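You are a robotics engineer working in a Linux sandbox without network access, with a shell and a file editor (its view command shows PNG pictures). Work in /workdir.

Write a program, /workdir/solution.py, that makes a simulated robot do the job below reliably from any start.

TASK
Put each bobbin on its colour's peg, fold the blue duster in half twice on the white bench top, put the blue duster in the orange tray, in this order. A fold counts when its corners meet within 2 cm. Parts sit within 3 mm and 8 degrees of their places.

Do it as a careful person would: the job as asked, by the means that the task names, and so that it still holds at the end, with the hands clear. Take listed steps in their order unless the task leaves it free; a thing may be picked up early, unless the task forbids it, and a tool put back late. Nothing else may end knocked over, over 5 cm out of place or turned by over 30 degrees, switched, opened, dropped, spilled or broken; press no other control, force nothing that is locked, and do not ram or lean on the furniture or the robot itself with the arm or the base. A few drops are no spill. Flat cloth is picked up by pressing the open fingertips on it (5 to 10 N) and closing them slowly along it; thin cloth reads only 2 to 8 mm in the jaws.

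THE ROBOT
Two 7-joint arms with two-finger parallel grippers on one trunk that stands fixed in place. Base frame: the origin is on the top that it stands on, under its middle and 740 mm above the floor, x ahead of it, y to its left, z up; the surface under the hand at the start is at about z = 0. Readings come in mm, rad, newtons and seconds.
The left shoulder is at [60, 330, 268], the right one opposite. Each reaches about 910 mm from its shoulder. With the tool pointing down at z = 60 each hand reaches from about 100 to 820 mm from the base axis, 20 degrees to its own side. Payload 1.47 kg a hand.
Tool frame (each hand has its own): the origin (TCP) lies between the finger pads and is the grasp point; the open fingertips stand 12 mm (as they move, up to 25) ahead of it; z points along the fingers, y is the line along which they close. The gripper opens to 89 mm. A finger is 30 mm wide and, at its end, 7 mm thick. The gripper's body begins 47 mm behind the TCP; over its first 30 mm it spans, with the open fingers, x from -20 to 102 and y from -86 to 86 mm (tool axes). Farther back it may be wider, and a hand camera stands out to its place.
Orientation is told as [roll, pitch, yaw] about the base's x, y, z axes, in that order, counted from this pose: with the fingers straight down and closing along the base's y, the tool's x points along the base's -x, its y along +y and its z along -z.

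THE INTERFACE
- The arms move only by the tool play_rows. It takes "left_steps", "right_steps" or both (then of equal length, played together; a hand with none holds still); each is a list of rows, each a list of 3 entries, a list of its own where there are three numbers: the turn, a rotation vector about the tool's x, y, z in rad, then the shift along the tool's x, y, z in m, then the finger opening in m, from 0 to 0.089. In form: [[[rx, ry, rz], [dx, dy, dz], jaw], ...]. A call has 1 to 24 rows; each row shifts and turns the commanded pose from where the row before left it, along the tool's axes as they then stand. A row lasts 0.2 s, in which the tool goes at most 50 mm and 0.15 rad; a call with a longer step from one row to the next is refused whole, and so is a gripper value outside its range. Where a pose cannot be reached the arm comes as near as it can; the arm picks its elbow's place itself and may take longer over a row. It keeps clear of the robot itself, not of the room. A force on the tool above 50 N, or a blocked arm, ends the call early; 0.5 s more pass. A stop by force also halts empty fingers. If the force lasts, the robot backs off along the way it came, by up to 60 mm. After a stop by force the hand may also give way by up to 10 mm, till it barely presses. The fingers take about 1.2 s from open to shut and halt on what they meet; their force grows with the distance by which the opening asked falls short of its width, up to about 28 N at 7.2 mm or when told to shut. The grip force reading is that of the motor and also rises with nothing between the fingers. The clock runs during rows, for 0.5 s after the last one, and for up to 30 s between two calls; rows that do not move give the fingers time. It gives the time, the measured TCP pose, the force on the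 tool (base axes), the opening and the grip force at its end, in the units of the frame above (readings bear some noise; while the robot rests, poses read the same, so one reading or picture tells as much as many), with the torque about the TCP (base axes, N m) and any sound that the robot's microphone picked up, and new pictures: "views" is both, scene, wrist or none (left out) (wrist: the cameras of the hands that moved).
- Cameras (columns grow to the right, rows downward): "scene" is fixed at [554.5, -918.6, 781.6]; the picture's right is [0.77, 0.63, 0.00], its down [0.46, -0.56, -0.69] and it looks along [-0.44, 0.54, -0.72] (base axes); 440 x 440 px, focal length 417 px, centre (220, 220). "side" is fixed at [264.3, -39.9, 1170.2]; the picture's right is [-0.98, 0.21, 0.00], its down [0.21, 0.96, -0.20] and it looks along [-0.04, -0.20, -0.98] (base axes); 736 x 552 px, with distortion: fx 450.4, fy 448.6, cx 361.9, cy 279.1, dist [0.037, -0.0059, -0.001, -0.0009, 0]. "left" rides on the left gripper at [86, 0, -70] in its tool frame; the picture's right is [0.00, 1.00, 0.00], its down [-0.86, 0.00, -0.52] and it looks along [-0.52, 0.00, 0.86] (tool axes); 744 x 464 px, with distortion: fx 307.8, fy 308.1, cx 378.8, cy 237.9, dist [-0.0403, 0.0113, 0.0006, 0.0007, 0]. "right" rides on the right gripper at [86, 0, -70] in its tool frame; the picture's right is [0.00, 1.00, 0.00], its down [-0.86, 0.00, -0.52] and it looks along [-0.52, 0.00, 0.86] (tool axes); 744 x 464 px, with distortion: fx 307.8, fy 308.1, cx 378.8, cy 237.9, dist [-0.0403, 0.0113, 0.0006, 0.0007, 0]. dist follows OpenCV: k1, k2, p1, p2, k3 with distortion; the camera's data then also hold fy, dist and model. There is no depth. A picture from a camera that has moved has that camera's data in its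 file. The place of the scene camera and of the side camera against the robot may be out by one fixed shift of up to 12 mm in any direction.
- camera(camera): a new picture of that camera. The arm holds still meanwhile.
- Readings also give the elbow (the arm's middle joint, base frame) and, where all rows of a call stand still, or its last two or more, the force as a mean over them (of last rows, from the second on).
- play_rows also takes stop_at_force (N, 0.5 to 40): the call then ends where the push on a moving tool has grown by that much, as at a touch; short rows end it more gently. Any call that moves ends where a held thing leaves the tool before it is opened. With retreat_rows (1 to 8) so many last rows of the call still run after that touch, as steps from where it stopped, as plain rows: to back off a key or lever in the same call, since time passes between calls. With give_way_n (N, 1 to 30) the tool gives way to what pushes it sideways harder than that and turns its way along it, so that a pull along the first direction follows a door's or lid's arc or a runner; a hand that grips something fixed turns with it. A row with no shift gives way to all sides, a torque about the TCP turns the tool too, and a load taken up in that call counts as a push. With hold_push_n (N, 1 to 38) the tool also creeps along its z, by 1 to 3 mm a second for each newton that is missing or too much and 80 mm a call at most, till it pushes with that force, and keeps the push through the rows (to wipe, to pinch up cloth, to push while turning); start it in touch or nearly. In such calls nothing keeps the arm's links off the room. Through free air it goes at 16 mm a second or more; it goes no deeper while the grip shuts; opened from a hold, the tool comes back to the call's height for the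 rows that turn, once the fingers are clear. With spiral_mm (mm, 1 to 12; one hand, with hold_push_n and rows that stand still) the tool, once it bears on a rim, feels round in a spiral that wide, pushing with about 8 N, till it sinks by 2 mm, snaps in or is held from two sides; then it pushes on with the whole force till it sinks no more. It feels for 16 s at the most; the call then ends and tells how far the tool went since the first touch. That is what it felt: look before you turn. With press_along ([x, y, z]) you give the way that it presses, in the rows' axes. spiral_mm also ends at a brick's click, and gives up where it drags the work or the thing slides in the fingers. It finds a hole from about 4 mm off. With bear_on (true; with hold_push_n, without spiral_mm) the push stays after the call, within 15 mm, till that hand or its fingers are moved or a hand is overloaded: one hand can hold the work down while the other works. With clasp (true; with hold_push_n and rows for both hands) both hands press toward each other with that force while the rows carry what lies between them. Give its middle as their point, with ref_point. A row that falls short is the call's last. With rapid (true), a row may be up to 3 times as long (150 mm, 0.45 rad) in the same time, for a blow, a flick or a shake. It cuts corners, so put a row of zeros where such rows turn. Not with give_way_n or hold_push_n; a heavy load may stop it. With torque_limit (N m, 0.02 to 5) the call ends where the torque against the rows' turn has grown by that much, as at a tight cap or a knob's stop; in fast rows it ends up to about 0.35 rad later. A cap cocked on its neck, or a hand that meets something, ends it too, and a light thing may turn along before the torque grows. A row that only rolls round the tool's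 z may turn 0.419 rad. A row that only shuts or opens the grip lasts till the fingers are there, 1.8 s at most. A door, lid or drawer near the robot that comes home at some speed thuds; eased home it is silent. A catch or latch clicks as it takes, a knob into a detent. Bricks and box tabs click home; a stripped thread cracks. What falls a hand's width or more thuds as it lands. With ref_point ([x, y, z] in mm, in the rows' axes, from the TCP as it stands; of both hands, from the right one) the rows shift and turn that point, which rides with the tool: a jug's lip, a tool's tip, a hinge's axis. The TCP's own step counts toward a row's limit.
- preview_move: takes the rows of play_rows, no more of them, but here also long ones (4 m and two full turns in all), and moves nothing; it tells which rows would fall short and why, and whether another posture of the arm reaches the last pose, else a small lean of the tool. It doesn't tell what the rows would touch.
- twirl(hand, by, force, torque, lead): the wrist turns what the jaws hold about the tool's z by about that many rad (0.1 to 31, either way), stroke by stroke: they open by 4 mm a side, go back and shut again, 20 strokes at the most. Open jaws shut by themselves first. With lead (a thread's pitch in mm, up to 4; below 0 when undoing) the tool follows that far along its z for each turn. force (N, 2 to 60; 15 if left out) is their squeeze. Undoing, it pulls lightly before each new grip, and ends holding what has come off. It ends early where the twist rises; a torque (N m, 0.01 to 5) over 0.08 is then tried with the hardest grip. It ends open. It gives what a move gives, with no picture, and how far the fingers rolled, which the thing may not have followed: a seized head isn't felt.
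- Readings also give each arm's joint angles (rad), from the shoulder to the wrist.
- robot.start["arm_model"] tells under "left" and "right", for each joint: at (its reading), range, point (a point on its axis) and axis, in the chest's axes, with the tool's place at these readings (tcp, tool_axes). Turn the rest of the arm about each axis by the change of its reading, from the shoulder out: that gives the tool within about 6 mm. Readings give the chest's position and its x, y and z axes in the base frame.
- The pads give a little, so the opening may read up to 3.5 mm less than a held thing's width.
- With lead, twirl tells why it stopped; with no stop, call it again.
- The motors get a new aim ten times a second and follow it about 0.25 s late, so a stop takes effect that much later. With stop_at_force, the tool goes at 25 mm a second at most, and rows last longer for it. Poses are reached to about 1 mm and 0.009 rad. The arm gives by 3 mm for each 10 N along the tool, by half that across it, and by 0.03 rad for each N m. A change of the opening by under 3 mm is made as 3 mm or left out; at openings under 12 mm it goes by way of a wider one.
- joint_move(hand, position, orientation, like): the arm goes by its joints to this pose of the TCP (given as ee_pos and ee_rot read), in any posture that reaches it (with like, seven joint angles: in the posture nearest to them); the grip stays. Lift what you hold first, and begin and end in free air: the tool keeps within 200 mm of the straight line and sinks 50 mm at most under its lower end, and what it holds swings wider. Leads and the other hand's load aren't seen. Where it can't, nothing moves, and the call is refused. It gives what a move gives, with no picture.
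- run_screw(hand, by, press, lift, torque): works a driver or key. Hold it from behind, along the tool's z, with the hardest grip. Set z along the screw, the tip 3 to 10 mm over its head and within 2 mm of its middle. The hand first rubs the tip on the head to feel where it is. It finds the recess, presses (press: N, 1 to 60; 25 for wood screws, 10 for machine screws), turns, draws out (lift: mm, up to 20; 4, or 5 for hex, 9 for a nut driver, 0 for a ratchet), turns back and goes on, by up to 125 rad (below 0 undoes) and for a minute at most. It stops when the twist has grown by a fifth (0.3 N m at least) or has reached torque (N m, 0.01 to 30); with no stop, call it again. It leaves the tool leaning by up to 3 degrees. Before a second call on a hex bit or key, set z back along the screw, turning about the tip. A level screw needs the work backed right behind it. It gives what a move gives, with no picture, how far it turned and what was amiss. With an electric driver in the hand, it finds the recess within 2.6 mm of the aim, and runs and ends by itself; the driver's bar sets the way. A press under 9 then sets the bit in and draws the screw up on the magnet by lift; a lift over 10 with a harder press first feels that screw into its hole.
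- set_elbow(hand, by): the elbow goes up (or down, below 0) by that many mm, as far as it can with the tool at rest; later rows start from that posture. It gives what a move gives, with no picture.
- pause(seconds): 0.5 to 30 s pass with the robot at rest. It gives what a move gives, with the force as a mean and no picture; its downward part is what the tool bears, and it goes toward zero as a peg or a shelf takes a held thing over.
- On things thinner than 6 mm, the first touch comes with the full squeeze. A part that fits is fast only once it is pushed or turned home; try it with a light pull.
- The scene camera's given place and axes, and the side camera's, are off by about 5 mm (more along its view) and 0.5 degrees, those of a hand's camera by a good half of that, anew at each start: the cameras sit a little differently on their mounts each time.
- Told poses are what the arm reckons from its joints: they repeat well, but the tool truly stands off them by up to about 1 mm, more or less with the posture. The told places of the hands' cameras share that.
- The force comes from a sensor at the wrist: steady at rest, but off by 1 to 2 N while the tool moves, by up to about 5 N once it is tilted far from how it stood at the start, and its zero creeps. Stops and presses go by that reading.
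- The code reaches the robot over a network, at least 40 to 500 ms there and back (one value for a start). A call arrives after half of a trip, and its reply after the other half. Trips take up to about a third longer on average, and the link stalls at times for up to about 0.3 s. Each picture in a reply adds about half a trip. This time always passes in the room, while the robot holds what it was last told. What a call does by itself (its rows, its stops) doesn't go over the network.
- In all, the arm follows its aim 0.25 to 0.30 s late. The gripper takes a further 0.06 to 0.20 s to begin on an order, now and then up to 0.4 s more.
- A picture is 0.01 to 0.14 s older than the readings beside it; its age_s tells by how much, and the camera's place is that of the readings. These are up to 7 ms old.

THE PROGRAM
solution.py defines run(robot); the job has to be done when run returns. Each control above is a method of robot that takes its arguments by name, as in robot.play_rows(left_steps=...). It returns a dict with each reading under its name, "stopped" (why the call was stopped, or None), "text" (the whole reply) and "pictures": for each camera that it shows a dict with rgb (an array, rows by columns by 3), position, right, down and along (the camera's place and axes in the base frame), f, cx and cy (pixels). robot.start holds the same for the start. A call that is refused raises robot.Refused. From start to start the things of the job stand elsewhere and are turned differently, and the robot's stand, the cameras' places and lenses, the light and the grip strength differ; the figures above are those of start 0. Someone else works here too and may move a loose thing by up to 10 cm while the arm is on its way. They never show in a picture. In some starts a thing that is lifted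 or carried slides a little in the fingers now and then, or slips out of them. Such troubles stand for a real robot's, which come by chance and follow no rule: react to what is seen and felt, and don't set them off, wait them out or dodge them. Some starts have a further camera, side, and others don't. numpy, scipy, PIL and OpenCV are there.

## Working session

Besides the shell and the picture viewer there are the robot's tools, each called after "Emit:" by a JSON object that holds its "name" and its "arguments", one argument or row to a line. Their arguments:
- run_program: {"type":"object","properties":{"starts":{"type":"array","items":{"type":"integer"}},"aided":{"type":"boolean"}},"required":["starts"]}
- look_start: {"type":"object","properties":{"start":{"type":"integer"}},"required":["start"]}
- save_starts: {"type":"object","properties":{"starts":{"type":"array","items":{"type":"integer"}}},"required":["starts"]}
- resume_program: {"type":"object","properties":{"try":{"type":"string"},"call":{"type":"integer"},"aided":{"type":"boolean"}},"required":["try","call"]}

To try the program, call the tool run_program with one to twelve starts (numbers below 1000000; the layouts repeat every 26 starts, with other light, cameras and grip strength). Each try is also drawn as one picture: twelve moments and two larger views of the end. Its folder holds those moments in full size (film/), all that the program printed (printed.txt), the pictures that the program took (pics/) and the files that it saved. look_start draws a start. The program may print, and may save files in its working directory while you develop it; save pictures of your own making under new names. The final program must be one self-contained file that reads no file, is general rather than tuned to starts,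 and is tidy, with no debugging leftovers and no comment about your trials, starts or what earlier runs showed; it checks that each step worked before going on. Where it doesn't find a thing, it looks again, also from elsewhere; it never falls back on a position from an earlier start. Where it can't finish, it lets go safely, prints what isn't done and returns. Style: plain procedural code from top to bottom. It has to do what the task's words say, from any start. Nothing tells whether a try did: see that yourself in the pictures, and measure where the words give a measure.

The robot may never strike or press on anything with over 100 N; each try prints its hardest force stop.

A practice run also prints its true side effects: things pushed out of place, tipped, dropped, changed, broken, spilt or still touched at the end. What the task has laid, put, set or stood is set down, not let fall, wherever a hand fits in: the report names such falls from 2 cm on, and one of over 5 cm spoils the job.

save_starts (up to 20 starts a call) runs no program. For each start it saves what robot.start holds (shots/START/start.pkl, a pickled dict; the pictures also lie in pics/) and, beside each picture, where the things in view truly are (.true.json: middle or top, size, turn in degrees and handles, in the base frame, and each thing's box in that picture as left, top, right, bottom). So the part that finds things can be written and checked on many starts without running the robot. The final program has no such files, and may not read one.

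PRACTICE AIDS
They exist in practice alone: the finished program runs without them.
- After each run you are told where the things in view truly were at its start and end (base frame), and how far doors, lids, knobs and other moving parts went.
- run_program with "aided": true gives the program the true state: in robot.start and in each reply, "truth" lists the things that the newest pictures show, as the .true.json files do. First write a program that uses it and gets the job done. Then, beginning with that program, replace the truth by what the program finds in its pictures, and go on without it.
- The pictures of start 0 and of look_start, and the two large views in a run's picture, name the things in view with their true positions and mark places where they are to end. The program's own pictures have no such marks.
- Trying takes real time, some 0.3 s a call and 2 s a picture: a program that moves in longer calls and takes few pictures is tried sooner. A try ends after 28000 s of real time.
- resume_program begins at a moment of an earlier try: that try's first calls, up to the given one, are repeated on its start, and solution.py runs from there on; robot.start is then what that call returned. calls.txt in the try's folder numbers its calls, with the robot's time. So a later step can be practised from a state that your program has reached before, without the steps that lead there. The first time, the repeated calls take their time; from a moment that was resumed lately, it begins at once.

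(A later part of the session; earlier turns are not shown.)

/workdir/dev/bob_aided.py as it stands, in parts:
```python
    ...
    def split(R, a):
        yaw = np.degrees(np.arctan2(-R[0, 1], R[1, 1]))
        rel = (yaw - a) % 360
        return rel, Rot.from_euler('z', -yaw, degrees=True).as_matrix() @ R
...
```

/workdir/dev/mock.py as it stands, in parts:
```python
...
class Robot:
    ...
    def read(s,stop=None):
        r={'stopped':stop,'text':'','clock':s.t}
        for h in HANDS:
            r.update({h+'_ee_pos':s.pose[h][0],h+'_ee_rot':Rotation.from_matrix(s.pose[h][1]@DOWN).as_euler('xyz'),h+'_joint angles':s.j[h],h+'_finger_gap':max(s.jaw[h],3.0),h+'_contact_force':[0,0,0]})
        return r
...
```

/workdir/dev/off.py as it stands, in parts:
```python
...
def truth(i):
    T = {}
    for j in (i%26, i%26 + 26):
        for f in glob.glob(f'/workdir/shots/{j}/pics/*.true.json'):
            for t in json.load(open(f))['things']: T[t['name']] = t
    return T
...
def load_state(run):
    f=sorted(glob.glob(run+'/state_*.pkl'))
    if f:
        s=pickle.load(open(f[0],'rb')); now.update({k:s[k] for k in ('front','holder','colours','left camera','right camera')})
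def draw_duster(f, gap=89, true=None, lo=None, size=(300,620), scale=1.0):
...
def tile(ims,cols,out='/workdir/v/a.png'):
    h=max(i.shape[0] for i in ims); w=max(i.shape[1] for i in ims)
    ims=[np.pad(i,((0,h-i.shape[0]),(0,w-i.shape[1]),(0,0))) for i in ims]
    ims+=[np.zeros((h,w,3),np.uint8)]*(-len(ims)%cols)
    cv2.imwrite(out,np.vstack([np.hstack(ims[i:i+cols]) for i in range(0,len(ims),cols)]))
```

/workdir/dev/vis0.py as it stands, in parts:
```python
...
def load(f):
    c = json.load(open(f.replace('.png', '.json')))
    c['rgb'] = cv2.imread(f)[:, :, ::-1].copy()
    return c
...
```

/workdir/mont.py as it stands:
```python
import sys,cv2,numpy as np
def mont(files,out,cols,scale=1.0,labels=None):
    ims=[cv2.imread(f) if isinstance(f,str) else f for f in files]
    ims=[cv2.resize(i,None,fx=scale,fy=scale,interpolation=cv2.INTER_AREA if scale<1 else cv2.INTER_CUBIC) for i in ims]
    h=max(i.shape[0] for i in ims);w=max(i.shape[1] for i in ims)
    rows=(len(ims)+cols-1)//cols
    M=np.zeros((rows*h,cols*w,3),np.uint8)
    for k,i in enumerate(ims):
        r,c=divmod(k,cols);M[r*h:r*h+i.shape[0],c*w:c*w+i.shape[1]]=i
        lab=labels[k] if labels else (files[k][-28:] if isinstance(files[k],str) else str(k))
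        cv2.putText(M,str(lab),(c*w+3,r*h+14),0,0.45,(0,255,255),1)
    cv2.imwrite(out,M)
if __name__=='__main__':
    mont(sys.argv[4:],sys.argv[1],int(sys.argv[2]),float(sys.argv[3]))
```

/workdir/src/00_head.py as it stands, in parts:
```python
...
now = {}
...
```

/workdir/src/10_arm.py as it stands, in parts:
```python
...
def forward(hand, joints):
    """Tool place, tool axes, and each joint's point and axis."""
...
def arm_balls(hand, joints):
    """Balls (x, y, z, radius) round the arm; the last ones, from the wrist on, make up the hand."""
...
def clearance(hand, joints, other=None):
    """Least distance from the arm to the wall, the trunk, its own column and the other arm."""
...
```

```bash
cd /workdir; for s in 26 29 7; do echo "=== $s"; head -1 runs/011_start$s/log.txt; sed -n '/KEPT bobbins/,$p' runs/011_start$s/log.txt | cut -c1-230 | grep -v "touched\|closed\|opened\|refused" | sed 's/|[0-9]*|/|/' ; done | head -150
```

```text
=== 26
TUNE {'square': False, 'low': 10.0, 'jaw2': 60.0, 'depth2': 22.0, 'arc': 140.0, 'rounds': 6}
[207|c140] KEPT bobbins 206.70
[213|c144] tray (263.50, 124.50) (267.00, 273.00) 90.00
[218|c147] bench end -912.50 180.00
[223|c151]    seen pic 39 area 0.30 (((330, -332), 0.65), ((397, -147), 0.52), ((133, -220), 0.40), ((124, -180), 0.36))
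[223|c151]    cloth survey ((223, -225, 1), (145, -143, 1), (313, -187, 1), (335, -334, 1)) 0.29 top 62
[227|c154] corner right [ 329.5 -332.2] ([ 330.7 -332.2], 0.79, (120.00, 69.00), (99.62, 4.81, 1.23)) False
[245|c161]    cloth pinched right ((222, -225, 1), (145, -144, 1), (314, -187, 1), (321, -314, 24)) 0.30 top 61 r=[322, -312, 25]/5.2
[252|c164]    cloth hanging ((328, -820, 190), (305, -693, 110), (327, -795, 302), (318, -771, 537)) 0.10 top 561 r=[320, -770, 537]/5.2
[273|c174]    seen pic 44 area 0.44 (((340, -446), 0.07), ((482, -273), 0.02), ((197, -374), 0.01), ((263, -97), 0.01))
[273|c174]    cloth survey ((255, -393, 2), (303, -414, 2), (384, -302, 7), (321, -108, 12)) 0.43 top 41
[277|c177] corner right [ 340.2 -445.5] ([ 340.3 -445.3], 0.10, (120.00, 36.00), (115.50, 18.29, 2.36)) False
[290|c184]    cloth pinched right ((274, -426, 14), (292, -440, 15), (390, -324, 7), (319, -130, 15)) 0.41 top 51 r=[330, -426, 24]/2.3
[297|c187]    cloth hanging ((286, -724, 197), (284, -773, 520), (317, -806, 251), (321, -689, 83)) 0.13 top 558 r=[321, -769, 538]/2.3
[317|c197]    seen pic 49 area 0.61 (((124, -362), 0.12), ((294, -531), 0.02), ((284, -37), 0.00), ((453, -361), 0.00))
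[317|c197]    cloth survey ((251, -386, 1), (283, -81, 11), (310, -373, 5), (302, -531, 1)) 0.58 top 33
[321|c200] corner right [283.8 -37.4] ([281.8 -56.1], 0.01, (28.50, 72.00), (120.34, 29.83, 2.39)) False
[338|c207]    cloth pinched right ((251, -368, 1), (289, -79, 45), (315, -356, 2), (303, -517, 1)) 0.57 top 58 r=[294, -74, 23]/3.2
[349|c211]    cloth hanging ((315, -782, 254), (309, -766, 555), (391, -795, 219), (310, -818, 92)) 0.12 top 571 r=[319, -772, 535]/3.2
[370|c221]    seen pic 54 area 0.51 (((326, -515), 0.85), ((412, -332), 0.38), ((378, -453), 0.02), ((157, -348), 0.01))
[370|c221]    cloth survey ((297, -315, 2), (317, -77, 23), (412, -337, 23), (333, -513, 5)) 0.49 top 40
[374|c224] corner right [ 326.  -514.8] ([ 326.  -511.9], 0.68, (82.50, 120.00), (101.74, 5.87, 2.95)) False
[387|c231]    cloth pinched right ((297, -337, 1), (323, -61, 29), (416, -346, 20), (330, -491, 25)) 0.49 top 40 r=[326, -490, 23]/3.2
[394|c234]    cloth hanging ((270, -843, 206), (437, -727, 79), (344, -736, 237), (325, -771, 538)) 0.15 top 553 r=[321, -771, 536]/2.9
[414|c244]    seen pic 59 area 0.59 (((331, -569), 0.87), ((160, -386), 0.06), ((353, -74), 0.05), ((283, -63), 0.04))
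[414|c244]    cloth survey ((296, -403, 2), (326, -574, 1), (308, -401, 6), (322, -82, 14)) 0.58 top 31
[418|c247] corner right [ 331.3 -569.3] ([ 332.1 -569.1], 0.94, (120.00, 91.50), (85.29, 2.35, 2.38)) False
[431|c254]    cloth pinched right ((298, -430, 5), (321, -548, 23), (310, -429, 6), (324, -109, 14)) 0.56 top 54 r=[331, -547, 22]/2.3
[438|c257]    cloth hanging ((328, -722, 212), (310, -770, 537), (308, -800, 217), (301, -742, 56)) 0.13 top 564 r=[319, -769, 538]/2.3
[461|c269]    seen pic 64 area 0.66 (((476, -380), 0.38), ((271, -560), 0.19), ((189, -162), 0.05), ((294, -57), 0.01))
[461|c269]    cloth survey ((358, -262, 1), (309, -79, 4), (428, -375, 28), (281, -559, 1)) 0.63 top 35
[465|c272] corner right [ 271.1 -559.5] ([ 276.  -557.1], 0.21, (66.00, 79.50), (114.64, 12.32, 1.34)) False
[479|c279]    cloth pinched right ((356, -280, 1), (303, -102, 6), (429, -396, 24), (282, -536, 22)) 0.61 top 36 r=[278, -535, 23]/3.2
[486|c282]    cloth hanging ((340, -777, 216), (387, -683, 93), (308, -813, 245), (323, -771, 539)) 0.16 top 554 r=[318, -770, 538]/3.2
[500|c288] GAVE UP the duster could not be spread out
=== 29
TUNE {'square': True, 'low': 10.0, 'jaw2': 80.0, 'depth2': 30.0, 'arc': 140.0, 'rounds': 6}
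[191|c137] KEPT bobbins 191.20
[198|c141] tray (260.50, 126.00) (270.00, 273.00) 90.00
[202|c144] bench end -909.50 180.00
[208|c148]    seen pic 42 area 0.25 (((438, -199), 0.25), ((205, -284), 0.11), ((193, -168), 0.01), ((240, -317), 0.00))
[208|c148]    cloth survey ((279, -280, 1), (196, -205, 1), (386, -241, 1), (389, -383, 1)) 0.25 top 61
[213|c151] corner right [ 438.  -198.5] ([ 438.2 -203.4], 0.00, (72.00, 30.00), (74.40, 24.24, 6.90)) False
[231|c158]    cloth pinched right ((279, -280, 1), (196, -207, 1), (406, -229, 1), (383, -385, 2)) 0.25 top 66 r=[417, -210, 24]/4.0
[242|c162]    cloth hanging ((308, -803, 100), (348, -730, 207), (312, -778, 504), (292, -820, 298)) 0.08 top 569 r=[322, -770, 536]/4.0
[262|c172]    seen pic 47 area 0.46 (((436, -369), 0.99), ((238, -487), 0.80), ((352, -46), 0.05), ((216, -291), 0.01))
[262|c172]    cloth survey ((239, -496, 1), (438, -375, 1), (311, -106, 7), (211, -296, 1)) 0.45 top 41
[262|c172] pair 1.83 (([401.9 -94.3], 0.00, 0.00), ([ 436.4 -368.6], 0.99, 0.00)) (False, 145.56) (True, 95.68)
[270|c177] corner left [401.9 -94.3] None False
[283|c184]    cloth pinched left ((249, -492, 1), (443, -353, 1), (315, -111, 8), (212, -294, 1)) 0.45 top 56 l=[389, -112, 21]/2.0
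[288|c187] corner right [ 436.4 -368.6] None True
[303|c196]    seen pic 52 area 0.47 (((441, -349), 0.99), ((247, -484), 0.74), ((347, -33), 0.08), ((217, -289), 0.02))
[303|c196]    cloth survey ((249, -492, 1), (443, -353, 1), (319, -110, 10), (212, -294, 1)) 0.46 top 40 l=[380, 445, 374]/60.0
[303|c196] pair 1.76 (([402.  -81.4], 0.00, 0.00), ([ 440.7 -349.3], 0.99, 0.00)) (False, 141.12) (True, 91.89)
[312|c201] corner left [402.  -81.4] ([401.8 -91.3], 0.00, (39.00, 78.00), (68.86, 34.43, 2.72)) False
[331|c208]    cloth pinched left ((250, -491, 1), (469, -323, -5), (323, -122, 11), (212, -294, 1)) 0.46 top 43 l=[405, -113, 22]/2.4
[336|c211] corner right [ 440.7 -349.3] ([ 441.5 -327.2], 0.03, (30.00, 36.00), (56.22, 20.85, 1.57)) True
[351|c220]    seen pic 57 area 0.48 (((249, -483), 0.86), ((473, -320), 0.62), ((356, -46), 0.19), ((419, -98), 0.04))
[351|c220]    cloth survey ((250, -491, 1), (470, -326, -5), (323, -123, 8), (212, -294, 1)) 0.47 top 33 l=[380, 445, 375]/59.6
[355|c223] corner right [ 248.6 -483. ] ([ 246.8 -483.8], 0.73, (100.50, 61.50), (79.06, 5.47, 2.05)) False
[374|c230]    cloth pinched right ((256, -463, 25), (478, -346, -9), (314, -142, 5), (208, -318, 1)) 0.49 top 40 l=[380, 445, 375]/59.6 r=[252, -462, 24]/3.6
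[381|c233]    cloth hanging ((327, -771, 540), (353, -795, 225), (330, -743, 35), (251, -727, 191)) 0.08 top 555 l=[380, 445, 375]/59.6 r=[323, -771, 537]/3.6
[401|c243]    seen pic 62 area 0.37 (((390, -450), 0.01), ((269, -140), 0.01), ((397, -338), 0.01), ((289, -82), 0.00))
[401|c243]    cloth survey ((308, -100, 9), (399, -345, 9), (298, -556, 1), (275, -359, 1)) 0.37 top 28 l=[380, 447, 375]/59.6
[405|c246] corner right [ 290.2 -552.1] ([ 294.1 -551.2], 0.00, (120.00, 109.50), (55.41, 21.01, 9.78)) False
[419|c253]    cloth pinched right ((306, -120, 10), (399, -362, 9), (302, -536, 31), (274, -378, 1)) 0.37 top 43 l=[380, 447, 375]/59.6 r=[300, -531, 24]/10.0
[426|c256]    cloth hanging ((316, -708, 29), (355, -818, 204), (325, -768, 549), (324, -733, 174)) 0.09 top 557 l=[380, 447, 375]/59.6 r=[320, -766, 538]/10.0
[445|c266]    seen pic 67 area 0.38 (((213, -388), 0.83), ((332, -557), 0.37), ((385, -495), 0.06), ((340, -65), 0.04))
[445|c266]    cloth survey ((323, -543, 2), (215, -389, 12), (334, -71, 21), (361, -413, 9)) 0.38 top 40 l=[380, 447, 375]/59.6
[445|c266] pair 1.37 (([317.  -57.4], 0.00, 0.70), ([ 381.4 -431.3], 0.00, 0.00)) (False, 207.16) (False, 249.05)
[454|c271] corner left [317.  -57.4] ([317.5 -69.4], 0.01, (102.00, 28.50), (117.33, 31.34, 2.92)) False
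[472|c278]    cloth pinched left ((328, -524, 1), (216, -377, 12), (345, -80, 42), (366, -390, 8)) 0.37 top 43 l=[326, -90, 22]/4.0
[477|c281] corner right [ 381.4 -431.3] None False
[492|c288]    cloth pinched right ((355, -513, 6), (241, -393, 11), (345, -80, 42), (380, -396, 23)) 0.34 top 69 l=[326, -90, 22]/4.0 r=[361, -424, 25]/4.0
[497|c290] stretched 171.68 False (0.40, -1.80, -0.20) (0.70, 1.60, -0.80)
[497|c291]    cloth taut ((337, -490, 369), (316, -306, 178), (376, -53, 411), (382, -374, 389)) 0.23 top 434 l=[356, -60, 391]/4.4 r=[356, -403, 390]/4.0
[504|c294] lower left None
[504|c295] lower right None
[504|c296]    cloth half laid ((277, -492, 112), (240, -306, 1), (315, -55, 155), (327, -378, 131)) 0.27 top 177 l=[296, -62, 135]/4.0 r=[294, -404, 135]/4.0
[513|c301] GAVE UP the duster could not be spread out
=== 7
TUNE {'square': True, 'low': 5.0, 'jaw2': 80.0, 'depth2': 30.0, 'arc': 140.0, 'rounds': 6}
[167|c124] KEPT bobbins 166.70
[173|c128] tray (259.00, 127.50) (273.00, 276.00) 90.00
[178|c131] bench end -909.50 180.00
[183|c135]    seen pic 39 area 0.20 (((299, -375), 0.09), ((312, -200), 0.03), ((262, -164), 0.03), ((313, -217), 0.01))
[183|c135]    cloth survey ((225, -280, 1), (135, -226, 2), (280, -255, 16), (265, -369, 9)) 0.19 top 75
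[187|c138] corner right [ 298.7 -374.7] ([ 299.9 -373.8], 0.54, (75.00, 46.50), (103.97, 6.99, 3.37)) False
[205|c145]    cloth pinched right ((225, -283, 1), (135, -226, 2), (291, -274, 13), (280, -359, 42)) 0.20 top 75 r=[293, -353, 26]/3.5
[212|c148]    cloth hanging ((302, -820, 196), (296, -714, 98), (313, -809, 358), (298, -767, 551)) 0.08 top 578 r=[315, -770, 538]/3.5
[232|c158]    seen pic 44 area 0.40 (((326, -22), 0.44), ((474, -191), 0.41), ((190, -431), 0.31), ((376, -399), 0.12))
[232|c158]    cloth survey ((272, -402, 6), (254, -472, 1), (473, -187, -3), (291, -72, 31)) 0.38 top 41
[236|c161] corner right [ 261.5 -465.4] ([ 262.8 -465.7], 0.64, (45.00, 69.00), (83.24, 9.67, 2.56)) False
[250|c168]    cloth pinched right ((275, -417, 12), (251, -447, 24), (470, -181, -1), (284, -83, 31)) 0.38 top 52 r=[257, -444, 25]/3.1
[257|c171]    cloth hanging ((395, -717, 228), (311, -772, 536), (296, -762, 216), (291, -785, 33)) 0.13 top 558 r=[317, -771, 537]/3.1
[277|c181]    seen pic 49 area 0.36 (((295, -41), 0.39), ((284, -487), 0.21), ((236, -502), 0.13), ((343, -80), 0.00))
[277|c181]    cloth survey ((396, -313, 1), (327, -81, 27), (323, -343, 1), (238, -505, 1)) 0.35 top 43
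[281|c184] corner right [ 235.6 -502.2] ([ 236.9 -502.7], 0.34, (48.00, 88.50), (84.88, 16.36, 2.64)) False
[294|c191]    cloth pinched right ((393, -330, 1), (325, -100, 28), (315, -349, 1), (246, -491, 14)) 0.33 top 42 r=[248, -484, 25]/3.1
[301|c194]    cloth hanging ((269, -829, 180), (265, -820, 77), (391, -792, 280), (321, -778, 528)) 0.10 top 555 r=[317, -769, 537]/3.1
[321|c204]    seen pic 54 area 0.35 (((272, -500), 0.42), ((243, -107), 0.24), ((394, -234), 0.18), ((381, -403), 0.17))
[321|c204]    cloth survey ((280, -429, 21), (280, -499, 17), (395, -233, 1), (318, -103, 14)) 0.34 top 45
[324|c207] corner right [ 272.2 -499.6] ([ 270.8 -494.2], 0.68, (51.00, 91.50), (91.15, 8.25, 3.38)) False
[339|c214]    cloth pinched right ((278, -443, 11), (282, -474, 41), (393, -246, 1), (317, -114, 15)) 0.33 top 43 r=[286, -477, 24]/2.8
[346|c217]    cloth hanging ((332, -711, 227), (312, -764, 555), (315, -823, 207), (304, -790, 54)) 0.13 top 559 r=[320, -768, 539]/2.8
[365|c227]    seen pic 59 area 0.39 (((304, -45), 0.49), ((318, -497), 0.46), ((423, -286), 0.00), ((230, -307), 0.00))
[365|c227]    cloth survey ((425, -279, 1), (310, -48, 8), (277, -365, 1), (324, -476, 1)) 0.38 top 41
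[369|c230] corner right [ 318.2 -497.3] ([ 318.7 -496.3], 0.63, (120.00, 58.50), (94.82, 10.41, 0.84)) False
[387|c237]    cloth pinched right ((424, -300, 1), (312, -71, 7), (270, -384, 1), (327, -498, 6)) 0.39 top 54 r=[321, -474, 26]/2.4
[394|c240]    cloth hanging ((376, -858, 308), (332, -808, 103), (250, -812, 191), (368, -780, 507)) 0.11 top 566 r=[320, -770, 536]/2.4
[414|c250]    seen pic 64 area 0.45 (((432, -297), 0.99), ((339, -36), 0.34), ((366, -460), 0.07), ((181, -274), 0.00))
[414|c250]    cloth survey ((433, -307, 1), (371, -463, 14), (252, -398, 8), (366, -107, 25)) 0.43 top 38
[414|c250] pair 1.75 (([339.3 -36.4], 0.34, 0.00), ([ 431.7 -297.3], 0.99, 0.00)) (False, 168.14) (True, 274.19)
[418|c253] corner right [ 431.7 -297.3] ([ 433.9 -297.5], 0.80, (120.00, 66.00), (82.97, 3.52, 3.27)) True
[431|c260]    cloth pinched right ((414, -291, 20), (371, -463, 14), (251, -398, 7), (372, -126, 18)) 0.41 top 39 r=[410, -282, 24]/3.1
[436|c264] corner left [339.3 -36.4] ([348.8 -50.3], 0.00, (48.00, 120.00), (57.81, 28.91, 9.02)) False
[450|c271]    cloth pinched left ((414, -291, 20), (368, -458, 14), (252, -391, 8), (368, -104, 23)) 0.39 top 54 l=[350, -73, 22]/3.5 r=[411, -281, 24]/3.1
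[455|c273] stretched 104.08 False (0.10, -2.60, -0.50) (0.50, 2.20, 0.40)
[455|c274]    cloth taut ((353, -350, 386), (354, -351, 54), (280, -88, 49), (356, -157, 392)) 0.11 top 421 l=[350, -122, 390]/3.5 r=[352, -340, 390]/3.1
[462|c277] lower left ([398.3 -77.8], 0.02, (27.00, 87.00))
[462|c278] lower right ([ 415.8 -340. ], 0.08, (75.00, 120.00))
[462|c279]    cloth half laid ((292, -347, 130), (413, -345, 1), (313, -87, 1), (299, -158, 133)) 0.40 top 166 l=[294, -123, 135]/3.5 r=[293, -336, 135]/3.1
[471|c284] GAVE UP the duster could not be spread out
```

```bash
cd /workdir; cat > dev/t10.py <<'E'
exec(open('/workdir/dev/off.py').read())
for i in range(26):
    T=truth(i)
    h=T['bobbin holder']; d=T['blue duster']; t=T['orange tray']
    others=[(n,[int(v) for v in x['centre'][:2]]) for n,x in T.items() if 'bobbin' not in n and n not in('blue duster','orange tray') and 'centre' in x]
    print(i,'H',[int(v) for v in h['centre'][:2]],int(h['yaw']),'D',[int(v) for v in d['centre'][:2]],'T',[int(v) for v in t['centre'][:2]],others if i<2 else [o[1] for o in others])
print(truth(0)['blue duster'])
E
python3 dev/t10.py | cut -c1-420; grep -h "KEPT bobbins\|GAVE UP" runs/011_start*/log.txt | cut -c1-60 | paste - - | head -12
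```

```text
0 H [61, -539] 91 D [256, -198] T [260, 125] []
1 H [31, -593] 45 D [262, -216] T [260, 125] []
2 H [42, -574] 119 D [264, -238] T [260, 125] []
3 H [25, -517] 52 D [302, -249] T [260, 125] []
4 H [160, -516] -129 D [353, -66] T [310, 275] []
5 H [126, -522] -145 D [319, -166] T [310, 175] []
6 H [65, -575] -81 D [370, -168] T [310, 175] []
7 H [89, -621] -140 D [237, -260] T [260, 125] []
8 H [70, -502] 153 D [299, -272] T [260, 125] []
9 H [64, -642] 82 D [237, -256] T [260, 125] []
10 H [99, -523] 143 D [339, -68] T [310, 275] []
11 H [225, -561] -120 D [326, -79] T [310, 275] []
12 H [18, -554] 76 D [321, -204] T [260, 125] []
13 H [93, -564] 70 D [277, -180] T [310, 175] []
14 H [185, -574] -92 D [322, -200] T [310, 175] []
[188|347|c139] KEPT bobbins 187.60	[455|1460|c275] GAVE UP the duster could not be spread out
[196|379|c157] KEPT bobbins 196.10	[479|1424|c320] GAVE UP the duster could not be spread out
[191|354|c147] KEPT bobbins 191.30	[525|1773|c313] GAVE UP the duster could not be spread out
[207|356|c140] KEPT bobbins 206.70	[500|1454|c288] GAVE UP the duster could not be spread out
[191|346|c137] KEPT bobbins 191.20	[513|1561|c301] GAVE UP the duster could not be spread out
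[747|1175|c453] GAVE UP these bobbins are not on their pegs:	[532|891|c360] GAVE UP these bobbins are not on their pegs: 
[165|299|c123] KEPT bobbins 165.00	[462|1438|c271] GAVE UP the duster could not be spread out
[377|679|c282] KEPT bobbins 377.00	[689|1848|c466] GAVE UP the duster could not be spread out
[189|350|c149] KEPT bobbins 188.80	[449|1329|c294] GAVE UP the duster could not be spread out
[142|279|c122] KEPT bobbins 141.90	[410|1338|c270] GAVE UP the duster could not be spread out
[167|289|c124] KEPT bobbins 166.70	[471|1555|c284] GAVE UP the duster could not be spread outTraceback (most recent call last):
  File "/workdir/dev/t10.py", line 4, in <module>
    h=T['bobbin holder']; d=T['blue duster']; t=T['orange tray']
                                                ~^^^^^^^^^^^^^^^
KeyError: 'orange tray'
```

```bash
cd /workdir; cat > dev/t11.py <<'E'
exec(open('/workdir/dev/off.py').read())
import re
def picfile(run,n):
    L=[l.split() for l in open(run+'/cams.txt')]
    fs=sorted(glob.glob(run+'/pics/*.png'))[4:]
    return fs[n-1], float(L[n-1][3 if L[n-1][2]=='left' else 4])
def surveys(run):
    L=open(run+'/log.txt').readlines()
    for a,b in zip(L,L[1:]+['']):
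        if ' seen pic' in a:
            n=int(re.search(r'pic (\d+)',a).group(1))
            tr=np.array(eval(re.search(r'\(\(.*?\)\)',b).group(0)),float) if ' cloth ' in b else None
            yield (*picfile(run,n),tr)
if __name__=='__main__':
    ims=[]
    for s in sys.argv[1:]:
        run=f'runs/{s}'; load_state(run)
        ims.append([draw_duster(f,g,tr,size=(380,620),scale=0.75)[0] for f,g,tr in surveys(run)][1:])
    n=max(map(len,ims))
    tile([c[i] if i<len(c) else c[0]*0 for i in range(n) for c in ims],len(ims))
E
python3 dev/t11.py 011_start26 011_start7 011_start12
```

```text
(no output)
```

View /workdir/v/a.png

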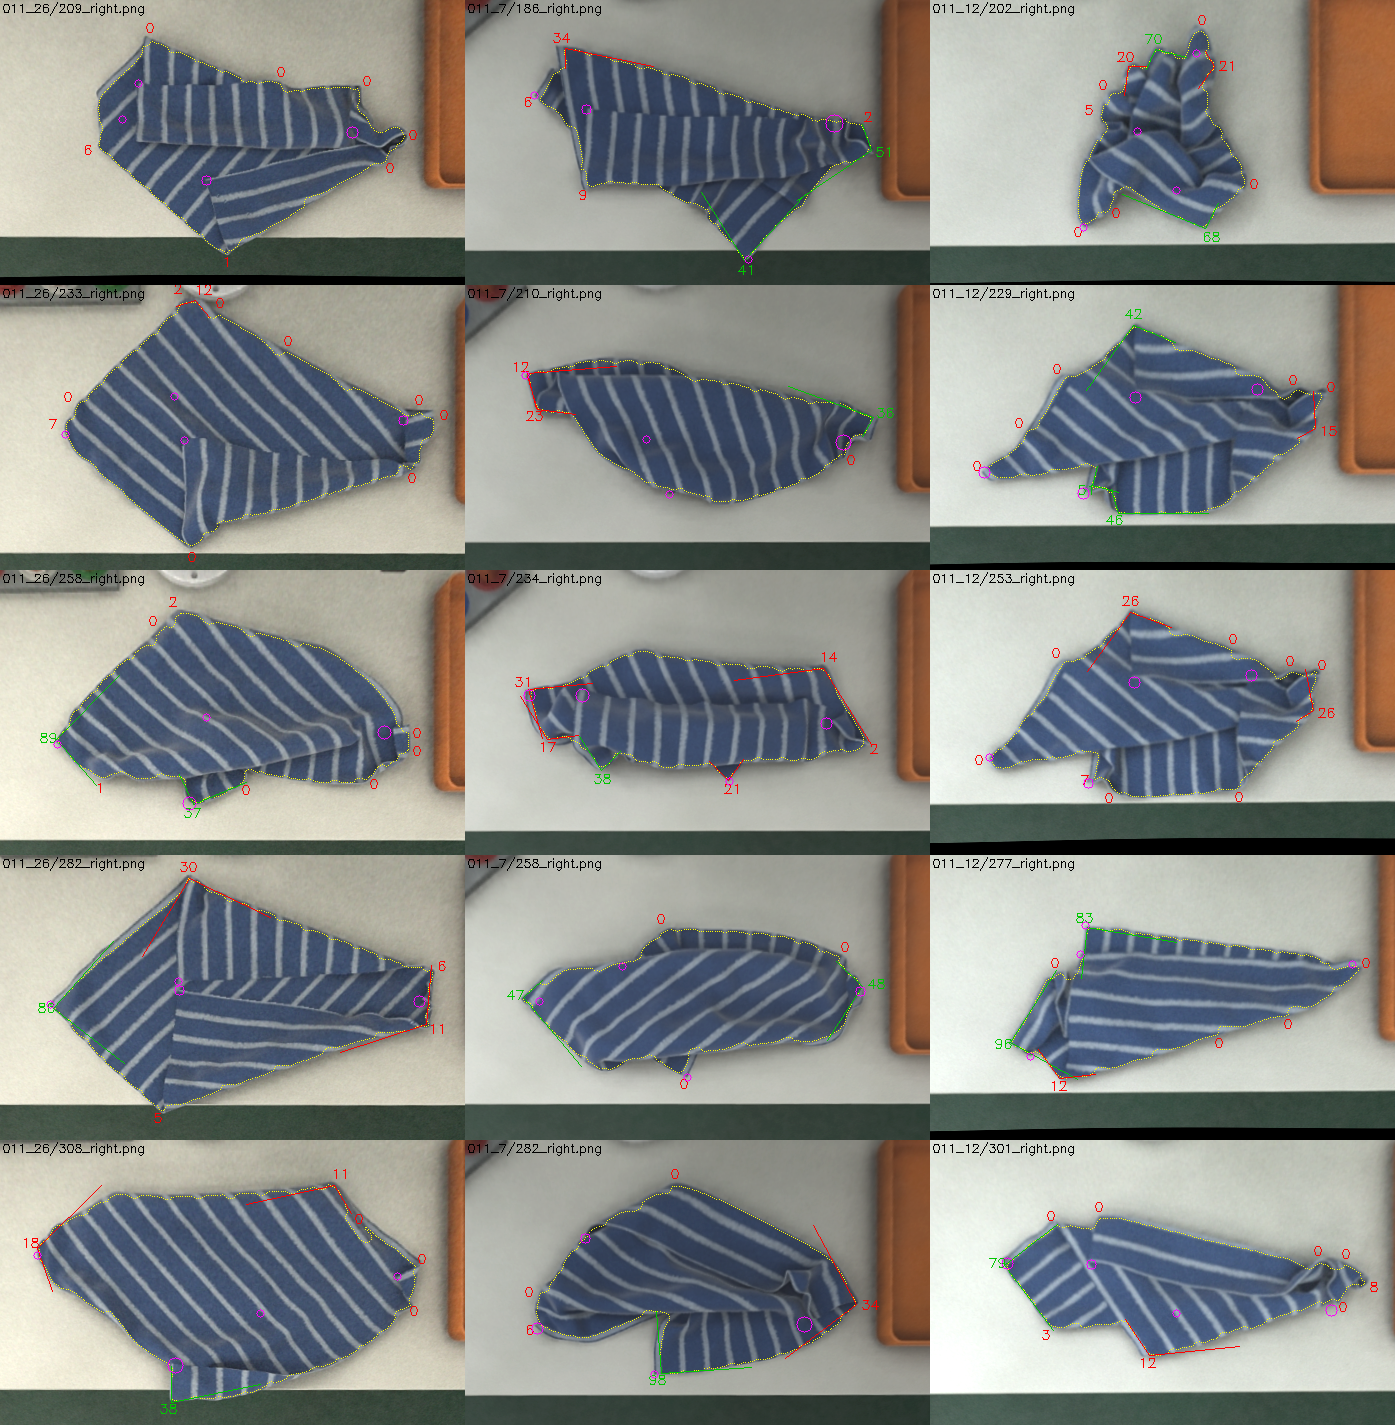

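```bash
cd /workdir; sed -i "s/t=T\['orange tray'\]/t=T.get('orange tray',{'centre':[0,0]})/; s/for i in range(26)/for i in range(15,26)/" dev/t10.py; python3 dev/t10.py | cut -c1-620
```

```text
15 H [37, -172] 177 D [350, 18] T [0, 0] []
16 H [50, -543] 74 D [304, -204] T [260, 125] []
17 H [167, -542] 75 D [325, -198] T [310, 175] []
18 H [113, -576] 95 D [298, -154] T [310, 175] []
19 H [26, -576] -73 D [325, -230] T [260, 125] []
20 H [53, -534] 19 D [287, -224] T [260, 125] []
21 H [20, -535] 27 D [228, -220] T [260, 125] []
22 H [85, -573] -124 D [344, -152] T [310, 175] []
23 H [67, -500] 22 D [248, -192] T [310, 175] []
24 H [188, -115] -6 D [355, 122] T [310, 475] []
25 H [150, -571] -28 D [291, -176] T [310, 175] []
{'name': 'blue duster', 'centre': [256.0, -198.0, 19.0], 'corners': [[396.0, -144.0, 5.0], [158.0, -104.0, 9.0], [164.0, -228.0, 1.0], [335.0, -334.0, 1.0]], 'top_z': 62.0, 'own_corners': [[223.0, -225.0, 1.0], [145.0, -143.0, 1.0], [313.0, -187.0, 1.0], [335.0, -334.0, 1.0]], 'lies_open': 0.29, 'box': [48, -4, 280, 85]}
```

```bash
cd /workdir; for s in 34 36; do echo "=== $s"; grep -v "holder \[\|survey\|refused" runs/011_start$s/log.txt | cut -c1-210 | sed 's/|[0-9]*|/|/' | awk '/STOPPED/{c=7; print p3; print p2; print p1} c>0{print; c--} {p3=p2;p2=p1;p1=$0}' | head -24; done; cat runs/011_start34/printed.txt | tail -5 | cut -c1-300
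```

```text
=== 34
[56|c29] take green [ 377.5 -683.5    0. ] ([ 376.9 -682.7    0. ], 0.94)
[58|c31] take green [ 376.9 -682.7    0. ] ([ 376.8 -682.5    0. ], 0.89)
[64|c34] lifted 40.80
[67|c36] STOPPED joint_move stopped (right hand): the held thing left the tool; the commanded pose is now the measured one (379.20, 447.10, 399.80) (0.50, 0.00, -0.30) (-0.31, -0.43, -0.03, 1.97, -0.02, 1.6
[68|c36] ?sweep stopped (right hand): the held thing left the tool; the commanded pose is now the measured one [  26.1 -442.5  118. ] (-1.66, -0.66, -0.05, 2.81, -0.01, 1.37, 0.01)
[195|c109] bobbin white [ 318.1 -512.9    0. ] pitch -15
[201|c113] take white [ 318.1 -512.9    0. ] ([ 317.3 -512.3    0. ], 0.92)
[203|c115] take white [ 317.3 -512.3    0. ] ([ 316.9 -511.8    0. ], 0.92)
[210|c118] lifted 40.80
[201|c113] take white [ 318.1 -512.9    0. ] ([ 317.3 -512.3    0. ], 0.92)
[203|c115] take white [ 317.3 -512.3    0. ] ([ 316.9 -511.8    0. ], 0.92)
[210|c118] lifted 40.80
[210|c119] STOPPED joint_move stopped (right hand): the held thing left the tool; the commanded pose is now the measured one (379.50, 446.20, 399.70) (0.30, -0.10, -0.30) (-0.31, -0.43, -0.03, 1.97, -0.02, 
[211|c119] ?sweep stopped (right hand): the held thing left the tool; the commanded pose is now the measured one [  86.6 -473.5  118. ] (-0.98, -0.52, -0.03, 2.76, -0.00, 1.15, -0.00)
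[217|c123] bobbin white [ 271.9 -530.5    0. ] pitch -15
[221|c126] take white [ 271.9 -530.5    0. ] ([ 270.8 -530.     0. ], 0.92)
[223|c128] take white [ 270.8 -530.     0. ] None
[225|c130] bobbin white [ 334.6 -480.2    0. ] pitch -15
[228|c133] take white [ 334.6 -480.2    0. ] ([ 334.6 -480.1    0. ], 0.93)
[247|c147] bobbin yellow [ 302.9 -632.5    0. ] pitch -8
[249|c150] take yellow [ 302.9 -632.5    0. ] ([ 304.5 -630.5    0. ], 0.87)
[252|c152] take yellow [ 304.5 -630.5    0. ] ([ 304.3 -630.2    0. ], 0.96)
[256|c155] STOPPED play_rows stopped in row 2 (right hand): the held thing left the tool; the commanded pose is now the measured one (379.50, 446.20, 399.80) (0.40, 0.10, -0.10) (-0.31, -0.43, -0.03, 1.97, 
[258|c155] lifted 25.60
=== 36
[72|c47] lifted 40.30
[76|c53]    truth over peg (118.00, -496.00, 80.00) 0 peg [ 118.1 -496.8] H (99.00, -523.00, 24.00) 143.00
[78|c54] lowered [ 0.8 -0.1 36.9] (0.80, 0.00, -2.30)
[78|c55] STOPPED play_rows stopped in row 3 (right hand): it sank and bears again, or is held from two sides; the commanded pose is now t (379.60, 446.50, 400.30) (0.30, -0.40, 0.40) (-0.33, -0.43, -0.01, 1
[84|c55] spiral [0.7 1.5 2.7]
[86|c58] seated white ([ 117.9 -496.6], 0.94) [ 118.1 -496.8]
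[86|c58] bobbin yellow [ 344.4 -569.7    0. ] pitch -8
[89|c61] take yellow [ 344.4 -569.7    0. ] ([ 342.6 -570.5    0. ], 0.86)
[91|c63] take yellow [ 342.6 -570.5    0. ] ([ 342.2 -570.5    0. ], 0.94)
[86|c58] bobbin yellow [ 344.4 -569.7    0. ] pitch -8
[89|c61] take yellow [ 344.4 -569.7    0. ] ([ 342.6 -570.5    0. ], 0.86)
[91|c63] take yellow [ 342.6 -570.5    0. ] ([ 342.2 -570.5    0. ], 0.94)
[96|c66] STOPPED play_rows stopped in row 2 (right hand): the held thing left the tool; the commanded pose is now the measured one (379.60, 446.50, 400.30) (0.40, -0.40, 0.60) (-0.33, -0.43, -0.01, 1.97, -0
[97|c66] lifted 29.30
[97|c66] bobbin yellow [ 342.2 -570.5    0. ] pitch -8
[98|c69] take yellow [ 342.2 -570.5    0. ] None
[107|c78] stand up yellow [ 365.4 -538.6   64.1] [ 363.4 -540.1   64.5]
[114|c82] lifted 39.90
[98|c69] take yellow [ 342.2 -570.5    0. ] None
[107|c78] stand up yellow [ 365.4 -538.6   64.1] [ 363.4 -540.1   64.5]
[114|c82] lifted 39.90
[114|c83] STOPPED joint_move stopped (right hand): the held thing left the tool; the commanded pose is now the measured one (379.60, 446.50, 400.30) (0.20, -0.40, 0.50) (-0.33, -0.43, -0.01, 1.97, -0.01, 1.
[116|c83] ?sweep stopped (right hand): the held thing left the tool; the commanded pose is now the measured one [ 362.5 -541.3  189. ] (-0.68, -0.27, 0.00, 2.43, 0.16, 1.01, 1.25)
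[168|c117] bobbin black [ 431.8 -456.7    0. ] pitch 0
Not done: these bobbins are not on their pegs: green
```

```bash
cd /workdir; grep -c . runs/011_start5/calls.txt; head -5 runs/011_start5/calls.txt | cut -c1-250; grep -h STOPPED runs/011_start*/log.txt | cut -c1-170 | sed 's/|[0-9]*|/|/'
```

```text
294
1 3.7 s joint_move
2 5.4 s joint_move
3 7.1 s joint_move
4 8.3 s joint_move
5 8.5 s camera
[57|c41] STOPPED play_rows stopped in row 3 (right hand): it sank and bears again, or is held from two sides; the commanded pose is now t (379.40, 446.00, 400.30) (-0
[123|c100] STOPPED play_rows stopped in row 3 (right hand): it sank and bears again, or is held from two sides; the commanded pose is now t (379.40, 446.00, 400.30) (
[145|c119] STOPPED play_rows stopped in row 3 (right hand): it sank and bears again, or is held from two sides; the commanded pose is now t (379.50, 445.90, 400.30) (
[163|c132] STOPPED joint_move stopped (right hand): the held thing left the tool; the commanded pose is now the measured one (379.60, 445.90, 400.30) (0.00, 0.30, 0.1
[170|c129] STOPPED play_rows stopped in row 2 (right hand): the held thing left the tool; the commanded pose is now the measured one (379.10, 446.50, 399.80) (-0.20, 
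[94|c59] STOPPED play_rows stopped in row 3 (right hand): it sank and bears again, or is held from two sides; the commanded pose is now t (379.50, 446.00, 400.00) (-0
[123|c79] STOPPED play_rows stopped in row 3 (right hand): it sank and bears again, or is held from two sides; the commanded pose is now t (379.50, 446.10, 400.10) (-
[153|c99] STOPPED play_rows stopped in row 3 (right hand): it sank and bears again, or is held from two sides; the commanded pose is now t (379.50, 446.10, 400.10) (0
[67|c36] STOPPED joint_move stopped (right hand): the held thing left the tool; the commanded pose is now the measured one (379.20, 447.10, 399.80) (0.50, 0.00, -0.30
[210|c119] STOPPED joint_move stopped (right hand): the held thing left the tool; the commanded pose is now the measured one (379.50, 446.20, 399.70) (0.30, -0.10, -0
[256|c155] STOPPED play_rows stopped in row 2 (right hand): the held thing left the tool; the commanded pose is now the measured one (379.50, 446.20, 399.80) (0.40, 0
[281|c172] STOPPED joint_move stopped (right hand): the held thing left the tool; the commanded pose is now the measured one (379.40, 446.20, 399.80) (0.10, 0.10, -0.
[78|c55] STOPPED play_rows stopped in row 3 (right hand): it sank and bears again, or is held from two sides; the commanded pose is now t (379.60, 446.50, 400.30) (0.
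[96|c66] STOPPED play_rows stopped in row 2 (right hand): the held thing left the tool; the commanded pose is now the measured one (379.60, 446.50, 400.30) (0.40, -0.
[114|c83] STOPPED joint_move stopped (right hand): the held thing left the tool; the commanded pose is now the measured one (379.60, 446.50, 400.30) (0.20, -0.40, 0.5
[218|c157] STOPPED play_rows stopped in row 3 (right hand): it sank and bears again, or is held from two sides; the commanded pose is now t (379.50, 446.60, 400.30) (
[240|c169] STOPPED joint_move stopped (right hand): the held thing left the tool; the commanded pose is now the measured one (379.70, 446.20, 400.20) (0.30, 0.10, 0.5
[260|c188] STOPPED play_rows stopped in row 3 (right hand): it sank and bears again, or is held from two sides; the commanded pose is now t (379.70, 446.40, 400.20) (
[48|c28] STOPPED play_rows stopped in row 2 (right hand): the held thing left the tool; the commanded pose is now the measured one (379.50, 446.00, 400.20) (-0.20, -0.
[98|c71] STOPPED play_rows stopped in row 3 (right hand): it sank and bears again, or is held from two sides; the commanded pose is now t (379.40, 446.10, 400.20) (-0
[117|c86] STOPPED joint_move stopped (right hand): the held thing left the tool; the commanded pose is now the measured one (379.30, 446.20, 400.20) (-0.10, -0.10, 0.
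[139|c106] STOPPED play_rows stopped in row 3 (right hand): it sank and bears again, or is held from two sides; the commanded pose is now t (379.30, 446.10, 400.10) (
[166|c127] STOPPED play_rows stopped in row 3 (right hand): it sank and bears again, or is held from two sides; the commanded pose is now t (379.30, 446.10, 400.10) (
[186|c141] STOPPED joint_move stopped (right hand): the held thing left the tool; the commanded pose is now the measured one (379.30, 446.00, 400.10) (-0.10, 0.00, 0.
[252|c187] STOPPED play_rows stopped in row 1 (right hand): the held thing left the tool; the commanded pose is now the measured one (379.30, 446.20, 400.10) (-0.10, 
[279|c207] STOPPED play_rows stopped in row 6 (right hand): the arm was blocked (forearm on something outside); the commanded pose is now t (379.30, 446.20, 400.20) (
[285|c209] STOPPED joint_move stopped (right hand): the held thing left the tool; the commanded pose is now the measured one (379.30, 445.90, 400.10) (-0.10, 0.00, 0.
[307|c229] STOPPED play_rows stopped in row 3 (right hand): it sank and bears again, or is held from two sides; the commanded pose is now t (379.30, 446.20, 400.10) (
[334|c250] STOPPED play_rows stopped in row 3 (right hand): it sank and bears again, or is held from two sides; the commanded pose is now t (379.30, 446.20, 400.10) (
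[57|c44] STOPPED play_rows stopped in row 1 (right hand): the arm was blocked (forearm on something outside); the commanded pose is now t (379.30, 446.80, 401.50) (0.
[60|c45] STOPPED play_rows stopped in row 3 (right hand): it sank and bears again, or is held from two sides; the commanded pose is now t (379.20, 446.80, 401.60) (0.
[141|c111] STOPPED play_rows stopped in row 3 (right hand): it sank and bears again, or is held from two sides; the commanded pose is now t (379.20, 446.80, 401.50) (
```

```bash
cd /workdir; grep -h "left the tool\|blocked" runs/011_start*/log.txt | sed 's/STOPPED//; s/the commanded pose.*//; s/|[0-9]*|/|/' > /tmp/a; grep -H "left the tool\|blocked" runs/011_start*/log.txt | grep STOPPED | python3 -c "
import sys,re
for l in sys.stdin:
    t=re.findall(r'\(([-0-9., ]+)\)',l)
    print(l.split('/')[1], l.split(':')[1].split(']')[0], 'blocked' if 'blocked' in l else l.split('STOPPED ')[1][:26], '|', t[-3], '|', t[-2], '|', t[-1] if 'blocked' in l else '')
"; sed -n 33,46p runs/011_start34/calls.txt | tr '\n' ';'; ls runs/011_start34/pics | sed -n 19,40p | grep png | tr '\n' ' '; ls runs/011_start34/film
```

```text
011_start21 [163|325|c132 joint_move stopped (right  | -16.50, -616.30, 125.80 | -0.30, 0.40, -0.10 | 
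011_start23 [170|318|c129 play_rows stopped in row 2 | 310.80, -590.10, 118.60 | 0.30, -0.10, -0.10 | 
011_start34 [67|114|c36 joint_move stopped (right  | 40.00, -499.00, 150.70 | 0.20, -0.50, 0.60 | 
011_start34 [210|347|c119 joint_move stopped (right  | 183.20, -520.90, 136.40 | 0.70, 0.10, -0.50 | 
011_start34 [256|422|c155 play_rows stopped in row 2 | 304.80, -629.70, 117.90 | -0.40, -0.40, -0.40 | 
011_start34 [281|456|c172 joint_move stopped (right  | 331.50, -615.90, 118.40 | 0.00, 0.00, 0.20 | 
011_start36 [96|176|c66 play_rows stopped in row 2 | 341.10, -570.90, 117.50 | -0.10, 0.30, -0.20 | 
011_start36 [114|209|c83 joint_move stopped (right  | 362.20, -541.20, 189.40 | 0.00, 0.20, -0.30 | 
011_start36 [240|421|c169 joint_move stopped (right  | 220.70, -542.60, 119.10 | 0.30, 0.20, 0.10 | 
011_start41 [48|96|c28 play_rows stopped in row 2 | 282.40, -311.60, 118.30 | 1.10, -0.40, 0.70 | 
011_start41 [117|226|c86 joint_move stopped (right  | 248.80, -305.20, 124.20 | 1.50, -0.10, 0.70 | 
011_start41 [186|353|c141 joint_move stopped (right  | 83.40, -116.10, 125.80 | 0.30, -0.20, 0.00 | 
011_start41 [252|461|c187 play_rows stopped in row 1 | 371.00, -395.80, 124.10 | -4.10, 1.40, -3.30 | 
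011_start41 [279|508|c207 blocked | 320.90, -535.00, 114.30 | -5.00, 1.70, -6.80 | -0.20, -0.55, -0.91, 3.01, 1.92, 0.47, -2.72
011_start41 [285|515|c209 joint_move stopped (right  | 213.20, -574.20, 122.90 | -5.30, 2.20, -4.90 | 
011_start5 [57|109|c44 blocked | 157.00, -462.20, 104.60 | 0.50, 0.10, -2.00 | -0.88, -0.93, -0.07, 3.09, -0.07, 1.13, 0.05
33 62.9 s play_rows;34 64.3 s play_rows;35 66.8 s joint_move;36 68.5 s joint_move;37 71.1 s play_rows;38 72.8 s play_rows;39 74.5 s joint_move;40 76.4 s joint_move;41 76.7 s camera;42 79.7 s joint_move;43 80.0 s camera;44 83.0 s joint_move;45 85.8 s joint_move;46 86.1 s camera;037_right.png 042_right.png 044_right.png 058_right.png 060_right.png 064_right.png 067_right.png 071_right.png 073_right.png 076_right.png 081_right.png 00_0s.png
01_24s.png
02_71s.png
03_94s.png
04_138s.png
05_173s.png
06_244s.png
07_307s.png
08_423s.png
09_524s.png
10_683s.png
11_747s.png
```

```bash
cd /workdir; cat > dev/t12.py <<'E'
exec(open('/workdir/dev/off.py').read())
for q,front in (([-0.20, -0.55, -0.91, 3.01, 1.92, 0.47, -2.72],500),([-0.88, -0.93, -0.07, 3.09, -0.07, 1.13, 0.05],500)):
    now['front']=front; q=np.array(q)
    b=arm_balls('right',q); print(clearance('right',q), forward('right',q)[0]); print(b[:9].round())
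print(now['right arm']['range'])
E
python3 dev/t12.py; grep -B8 -A3 blocked runs/011_start5/log.txt | cut -c1-150 | grep -v "holder \["; grep -B4 -A2 blocked runs/011_start41/log.txt | cut -c1-150; python3 -c "
import pickle
for s in (5,41): print(pickle.load(open(f'/workdir/runs/011_start{s}/state_bobbins.pkl','rb'))['front'])"; ls runs/011_start5/film
```

```text
-4.464261136991411 [ 318.36 -535.86  112.06]
[[ -15. -315.  393.   65.]
 [ -90. -300.  518.   58.]
 [ -28. -320.  557.   65.]
 [-114. -371.  512.   65.]
 [  -8. -388.  462.   62.]
 [  66. -437.  378.   62.]
 [ 141. -487.  293.   62.]
 [ 109. -505.  226.   50.]
 [ 170. -514.  193.   46.]]
-6.37105781860231 [ 155.21 -462.41  103.72]
[[ -15. -239.  356.   65.]
 [ -90. -149.  443.   58.]
 [ -29. -142.  488.   65.]
 [-116. -209.  482.   65.]
 [ -12. -252.  447.   62.]
 [  60. -342.  403.   62.]
 [ 131. -432.  359.   62.]
 [ 178. -490.  341.   50.]
 [ 171. -482.  272.   46.]]
[[-3.05  3.05]
 [-2.02  2.06]
 [-3.05  3.05]
 [-0.05  3.16]
 [-3.05  3.05]
 [-1.66  3.11]
 [-3.05  3.05]]
[44|80|c31] take red [ 300.8 -406.     0. ] ([ 300.6 -406.1    0. ], 0.93)
[50|88|c34] lifted 40.90
[52|92|c35] refused right [ 162.5 -456.8  118. ] (-1.74, -1.38, 0.90, 3.00, 0.79, 1.58, -0.73) 0.73
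[53|94|c36] refused right [ 162.5 -456.8  118. ] (-1.74, -1.38, 0.90, 3.00, 0.79, 1.58, -0.73) 0.36
[54|96|c37] refused right [ 162.5 -456.8  118. ] (-1.74, -1.38, 0.90, 3.00, 0.79, 1.58, -0.73) 0.18
[57|105|c43]    truth over peg (162.00, -457.00, 84.00) 0 peg [ 162.2 -456.7] H (126.00, -522.00, 24.00) -145.00
[57|109|c44] STOPPED play_rows stopped in row 1 (right hand): the arm was blocked (forearm on something outside); the commanded pose is now t (379.30,
[60|109|c44] lowered [-5.2 -5.5 51.6] (0.50, 0.10, -2.00)
[60|136|c45] STOPPED play_rows stopped in row 3 (right hand): it sank and bears again, or is held from two sides; the commanded pose is now t (379.20,
[75|136|c45] spiral [0.2 0.9 0.3]
[275|495|c202] refused right [ 299.8 -550.   118.1] (-1.98, -0.64, 0.90, 3.12, 2.04, 1.31, -2.48) 1.01
[277|498|c203] refused right [ 299.8 -550.   118.1] (-1.98, -0.64, 0.90, 3.12, 2.04, 1.31, -2.48) 0.51
[277|499|c203] refused right [ 342.8 -491.8  123.4] (-1.73, -0.59, 0.79, 3.04, 1.80, 1.25, -1.88) 0.25
[279|502|c205] refused right [ 299.8 -550.   118.1] (-1.98, -0.64, 0.90, 3.12, 2.04, 1.31, -2.48) 0.25
[279|508|c207] STOPPED play_rows stopped in row 6 (right hand): the arm was blocked (forearm on something outside); the commanded pose is now t (379.3
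[285|515|c209] STOPPED joint_move stopped (right hand): the held thing left the tool; the commanded pose is now the measured one (379.30, 445.90, 400.
[287|515|c209] ?sweep stopped (right hand): the held thing left the tool; the commanded pose is now the measured one [ 200. -550.  118.] (-1.92, -0.23
500.5
497.5
00_0s.png
01_23s.png
02_75s.png
03_97s.png
04_136s.png
05_176s.png
06_236s.png
07_280s.png
08_343s.png
09_389s.png
10_436s.png
11_449s.png
```

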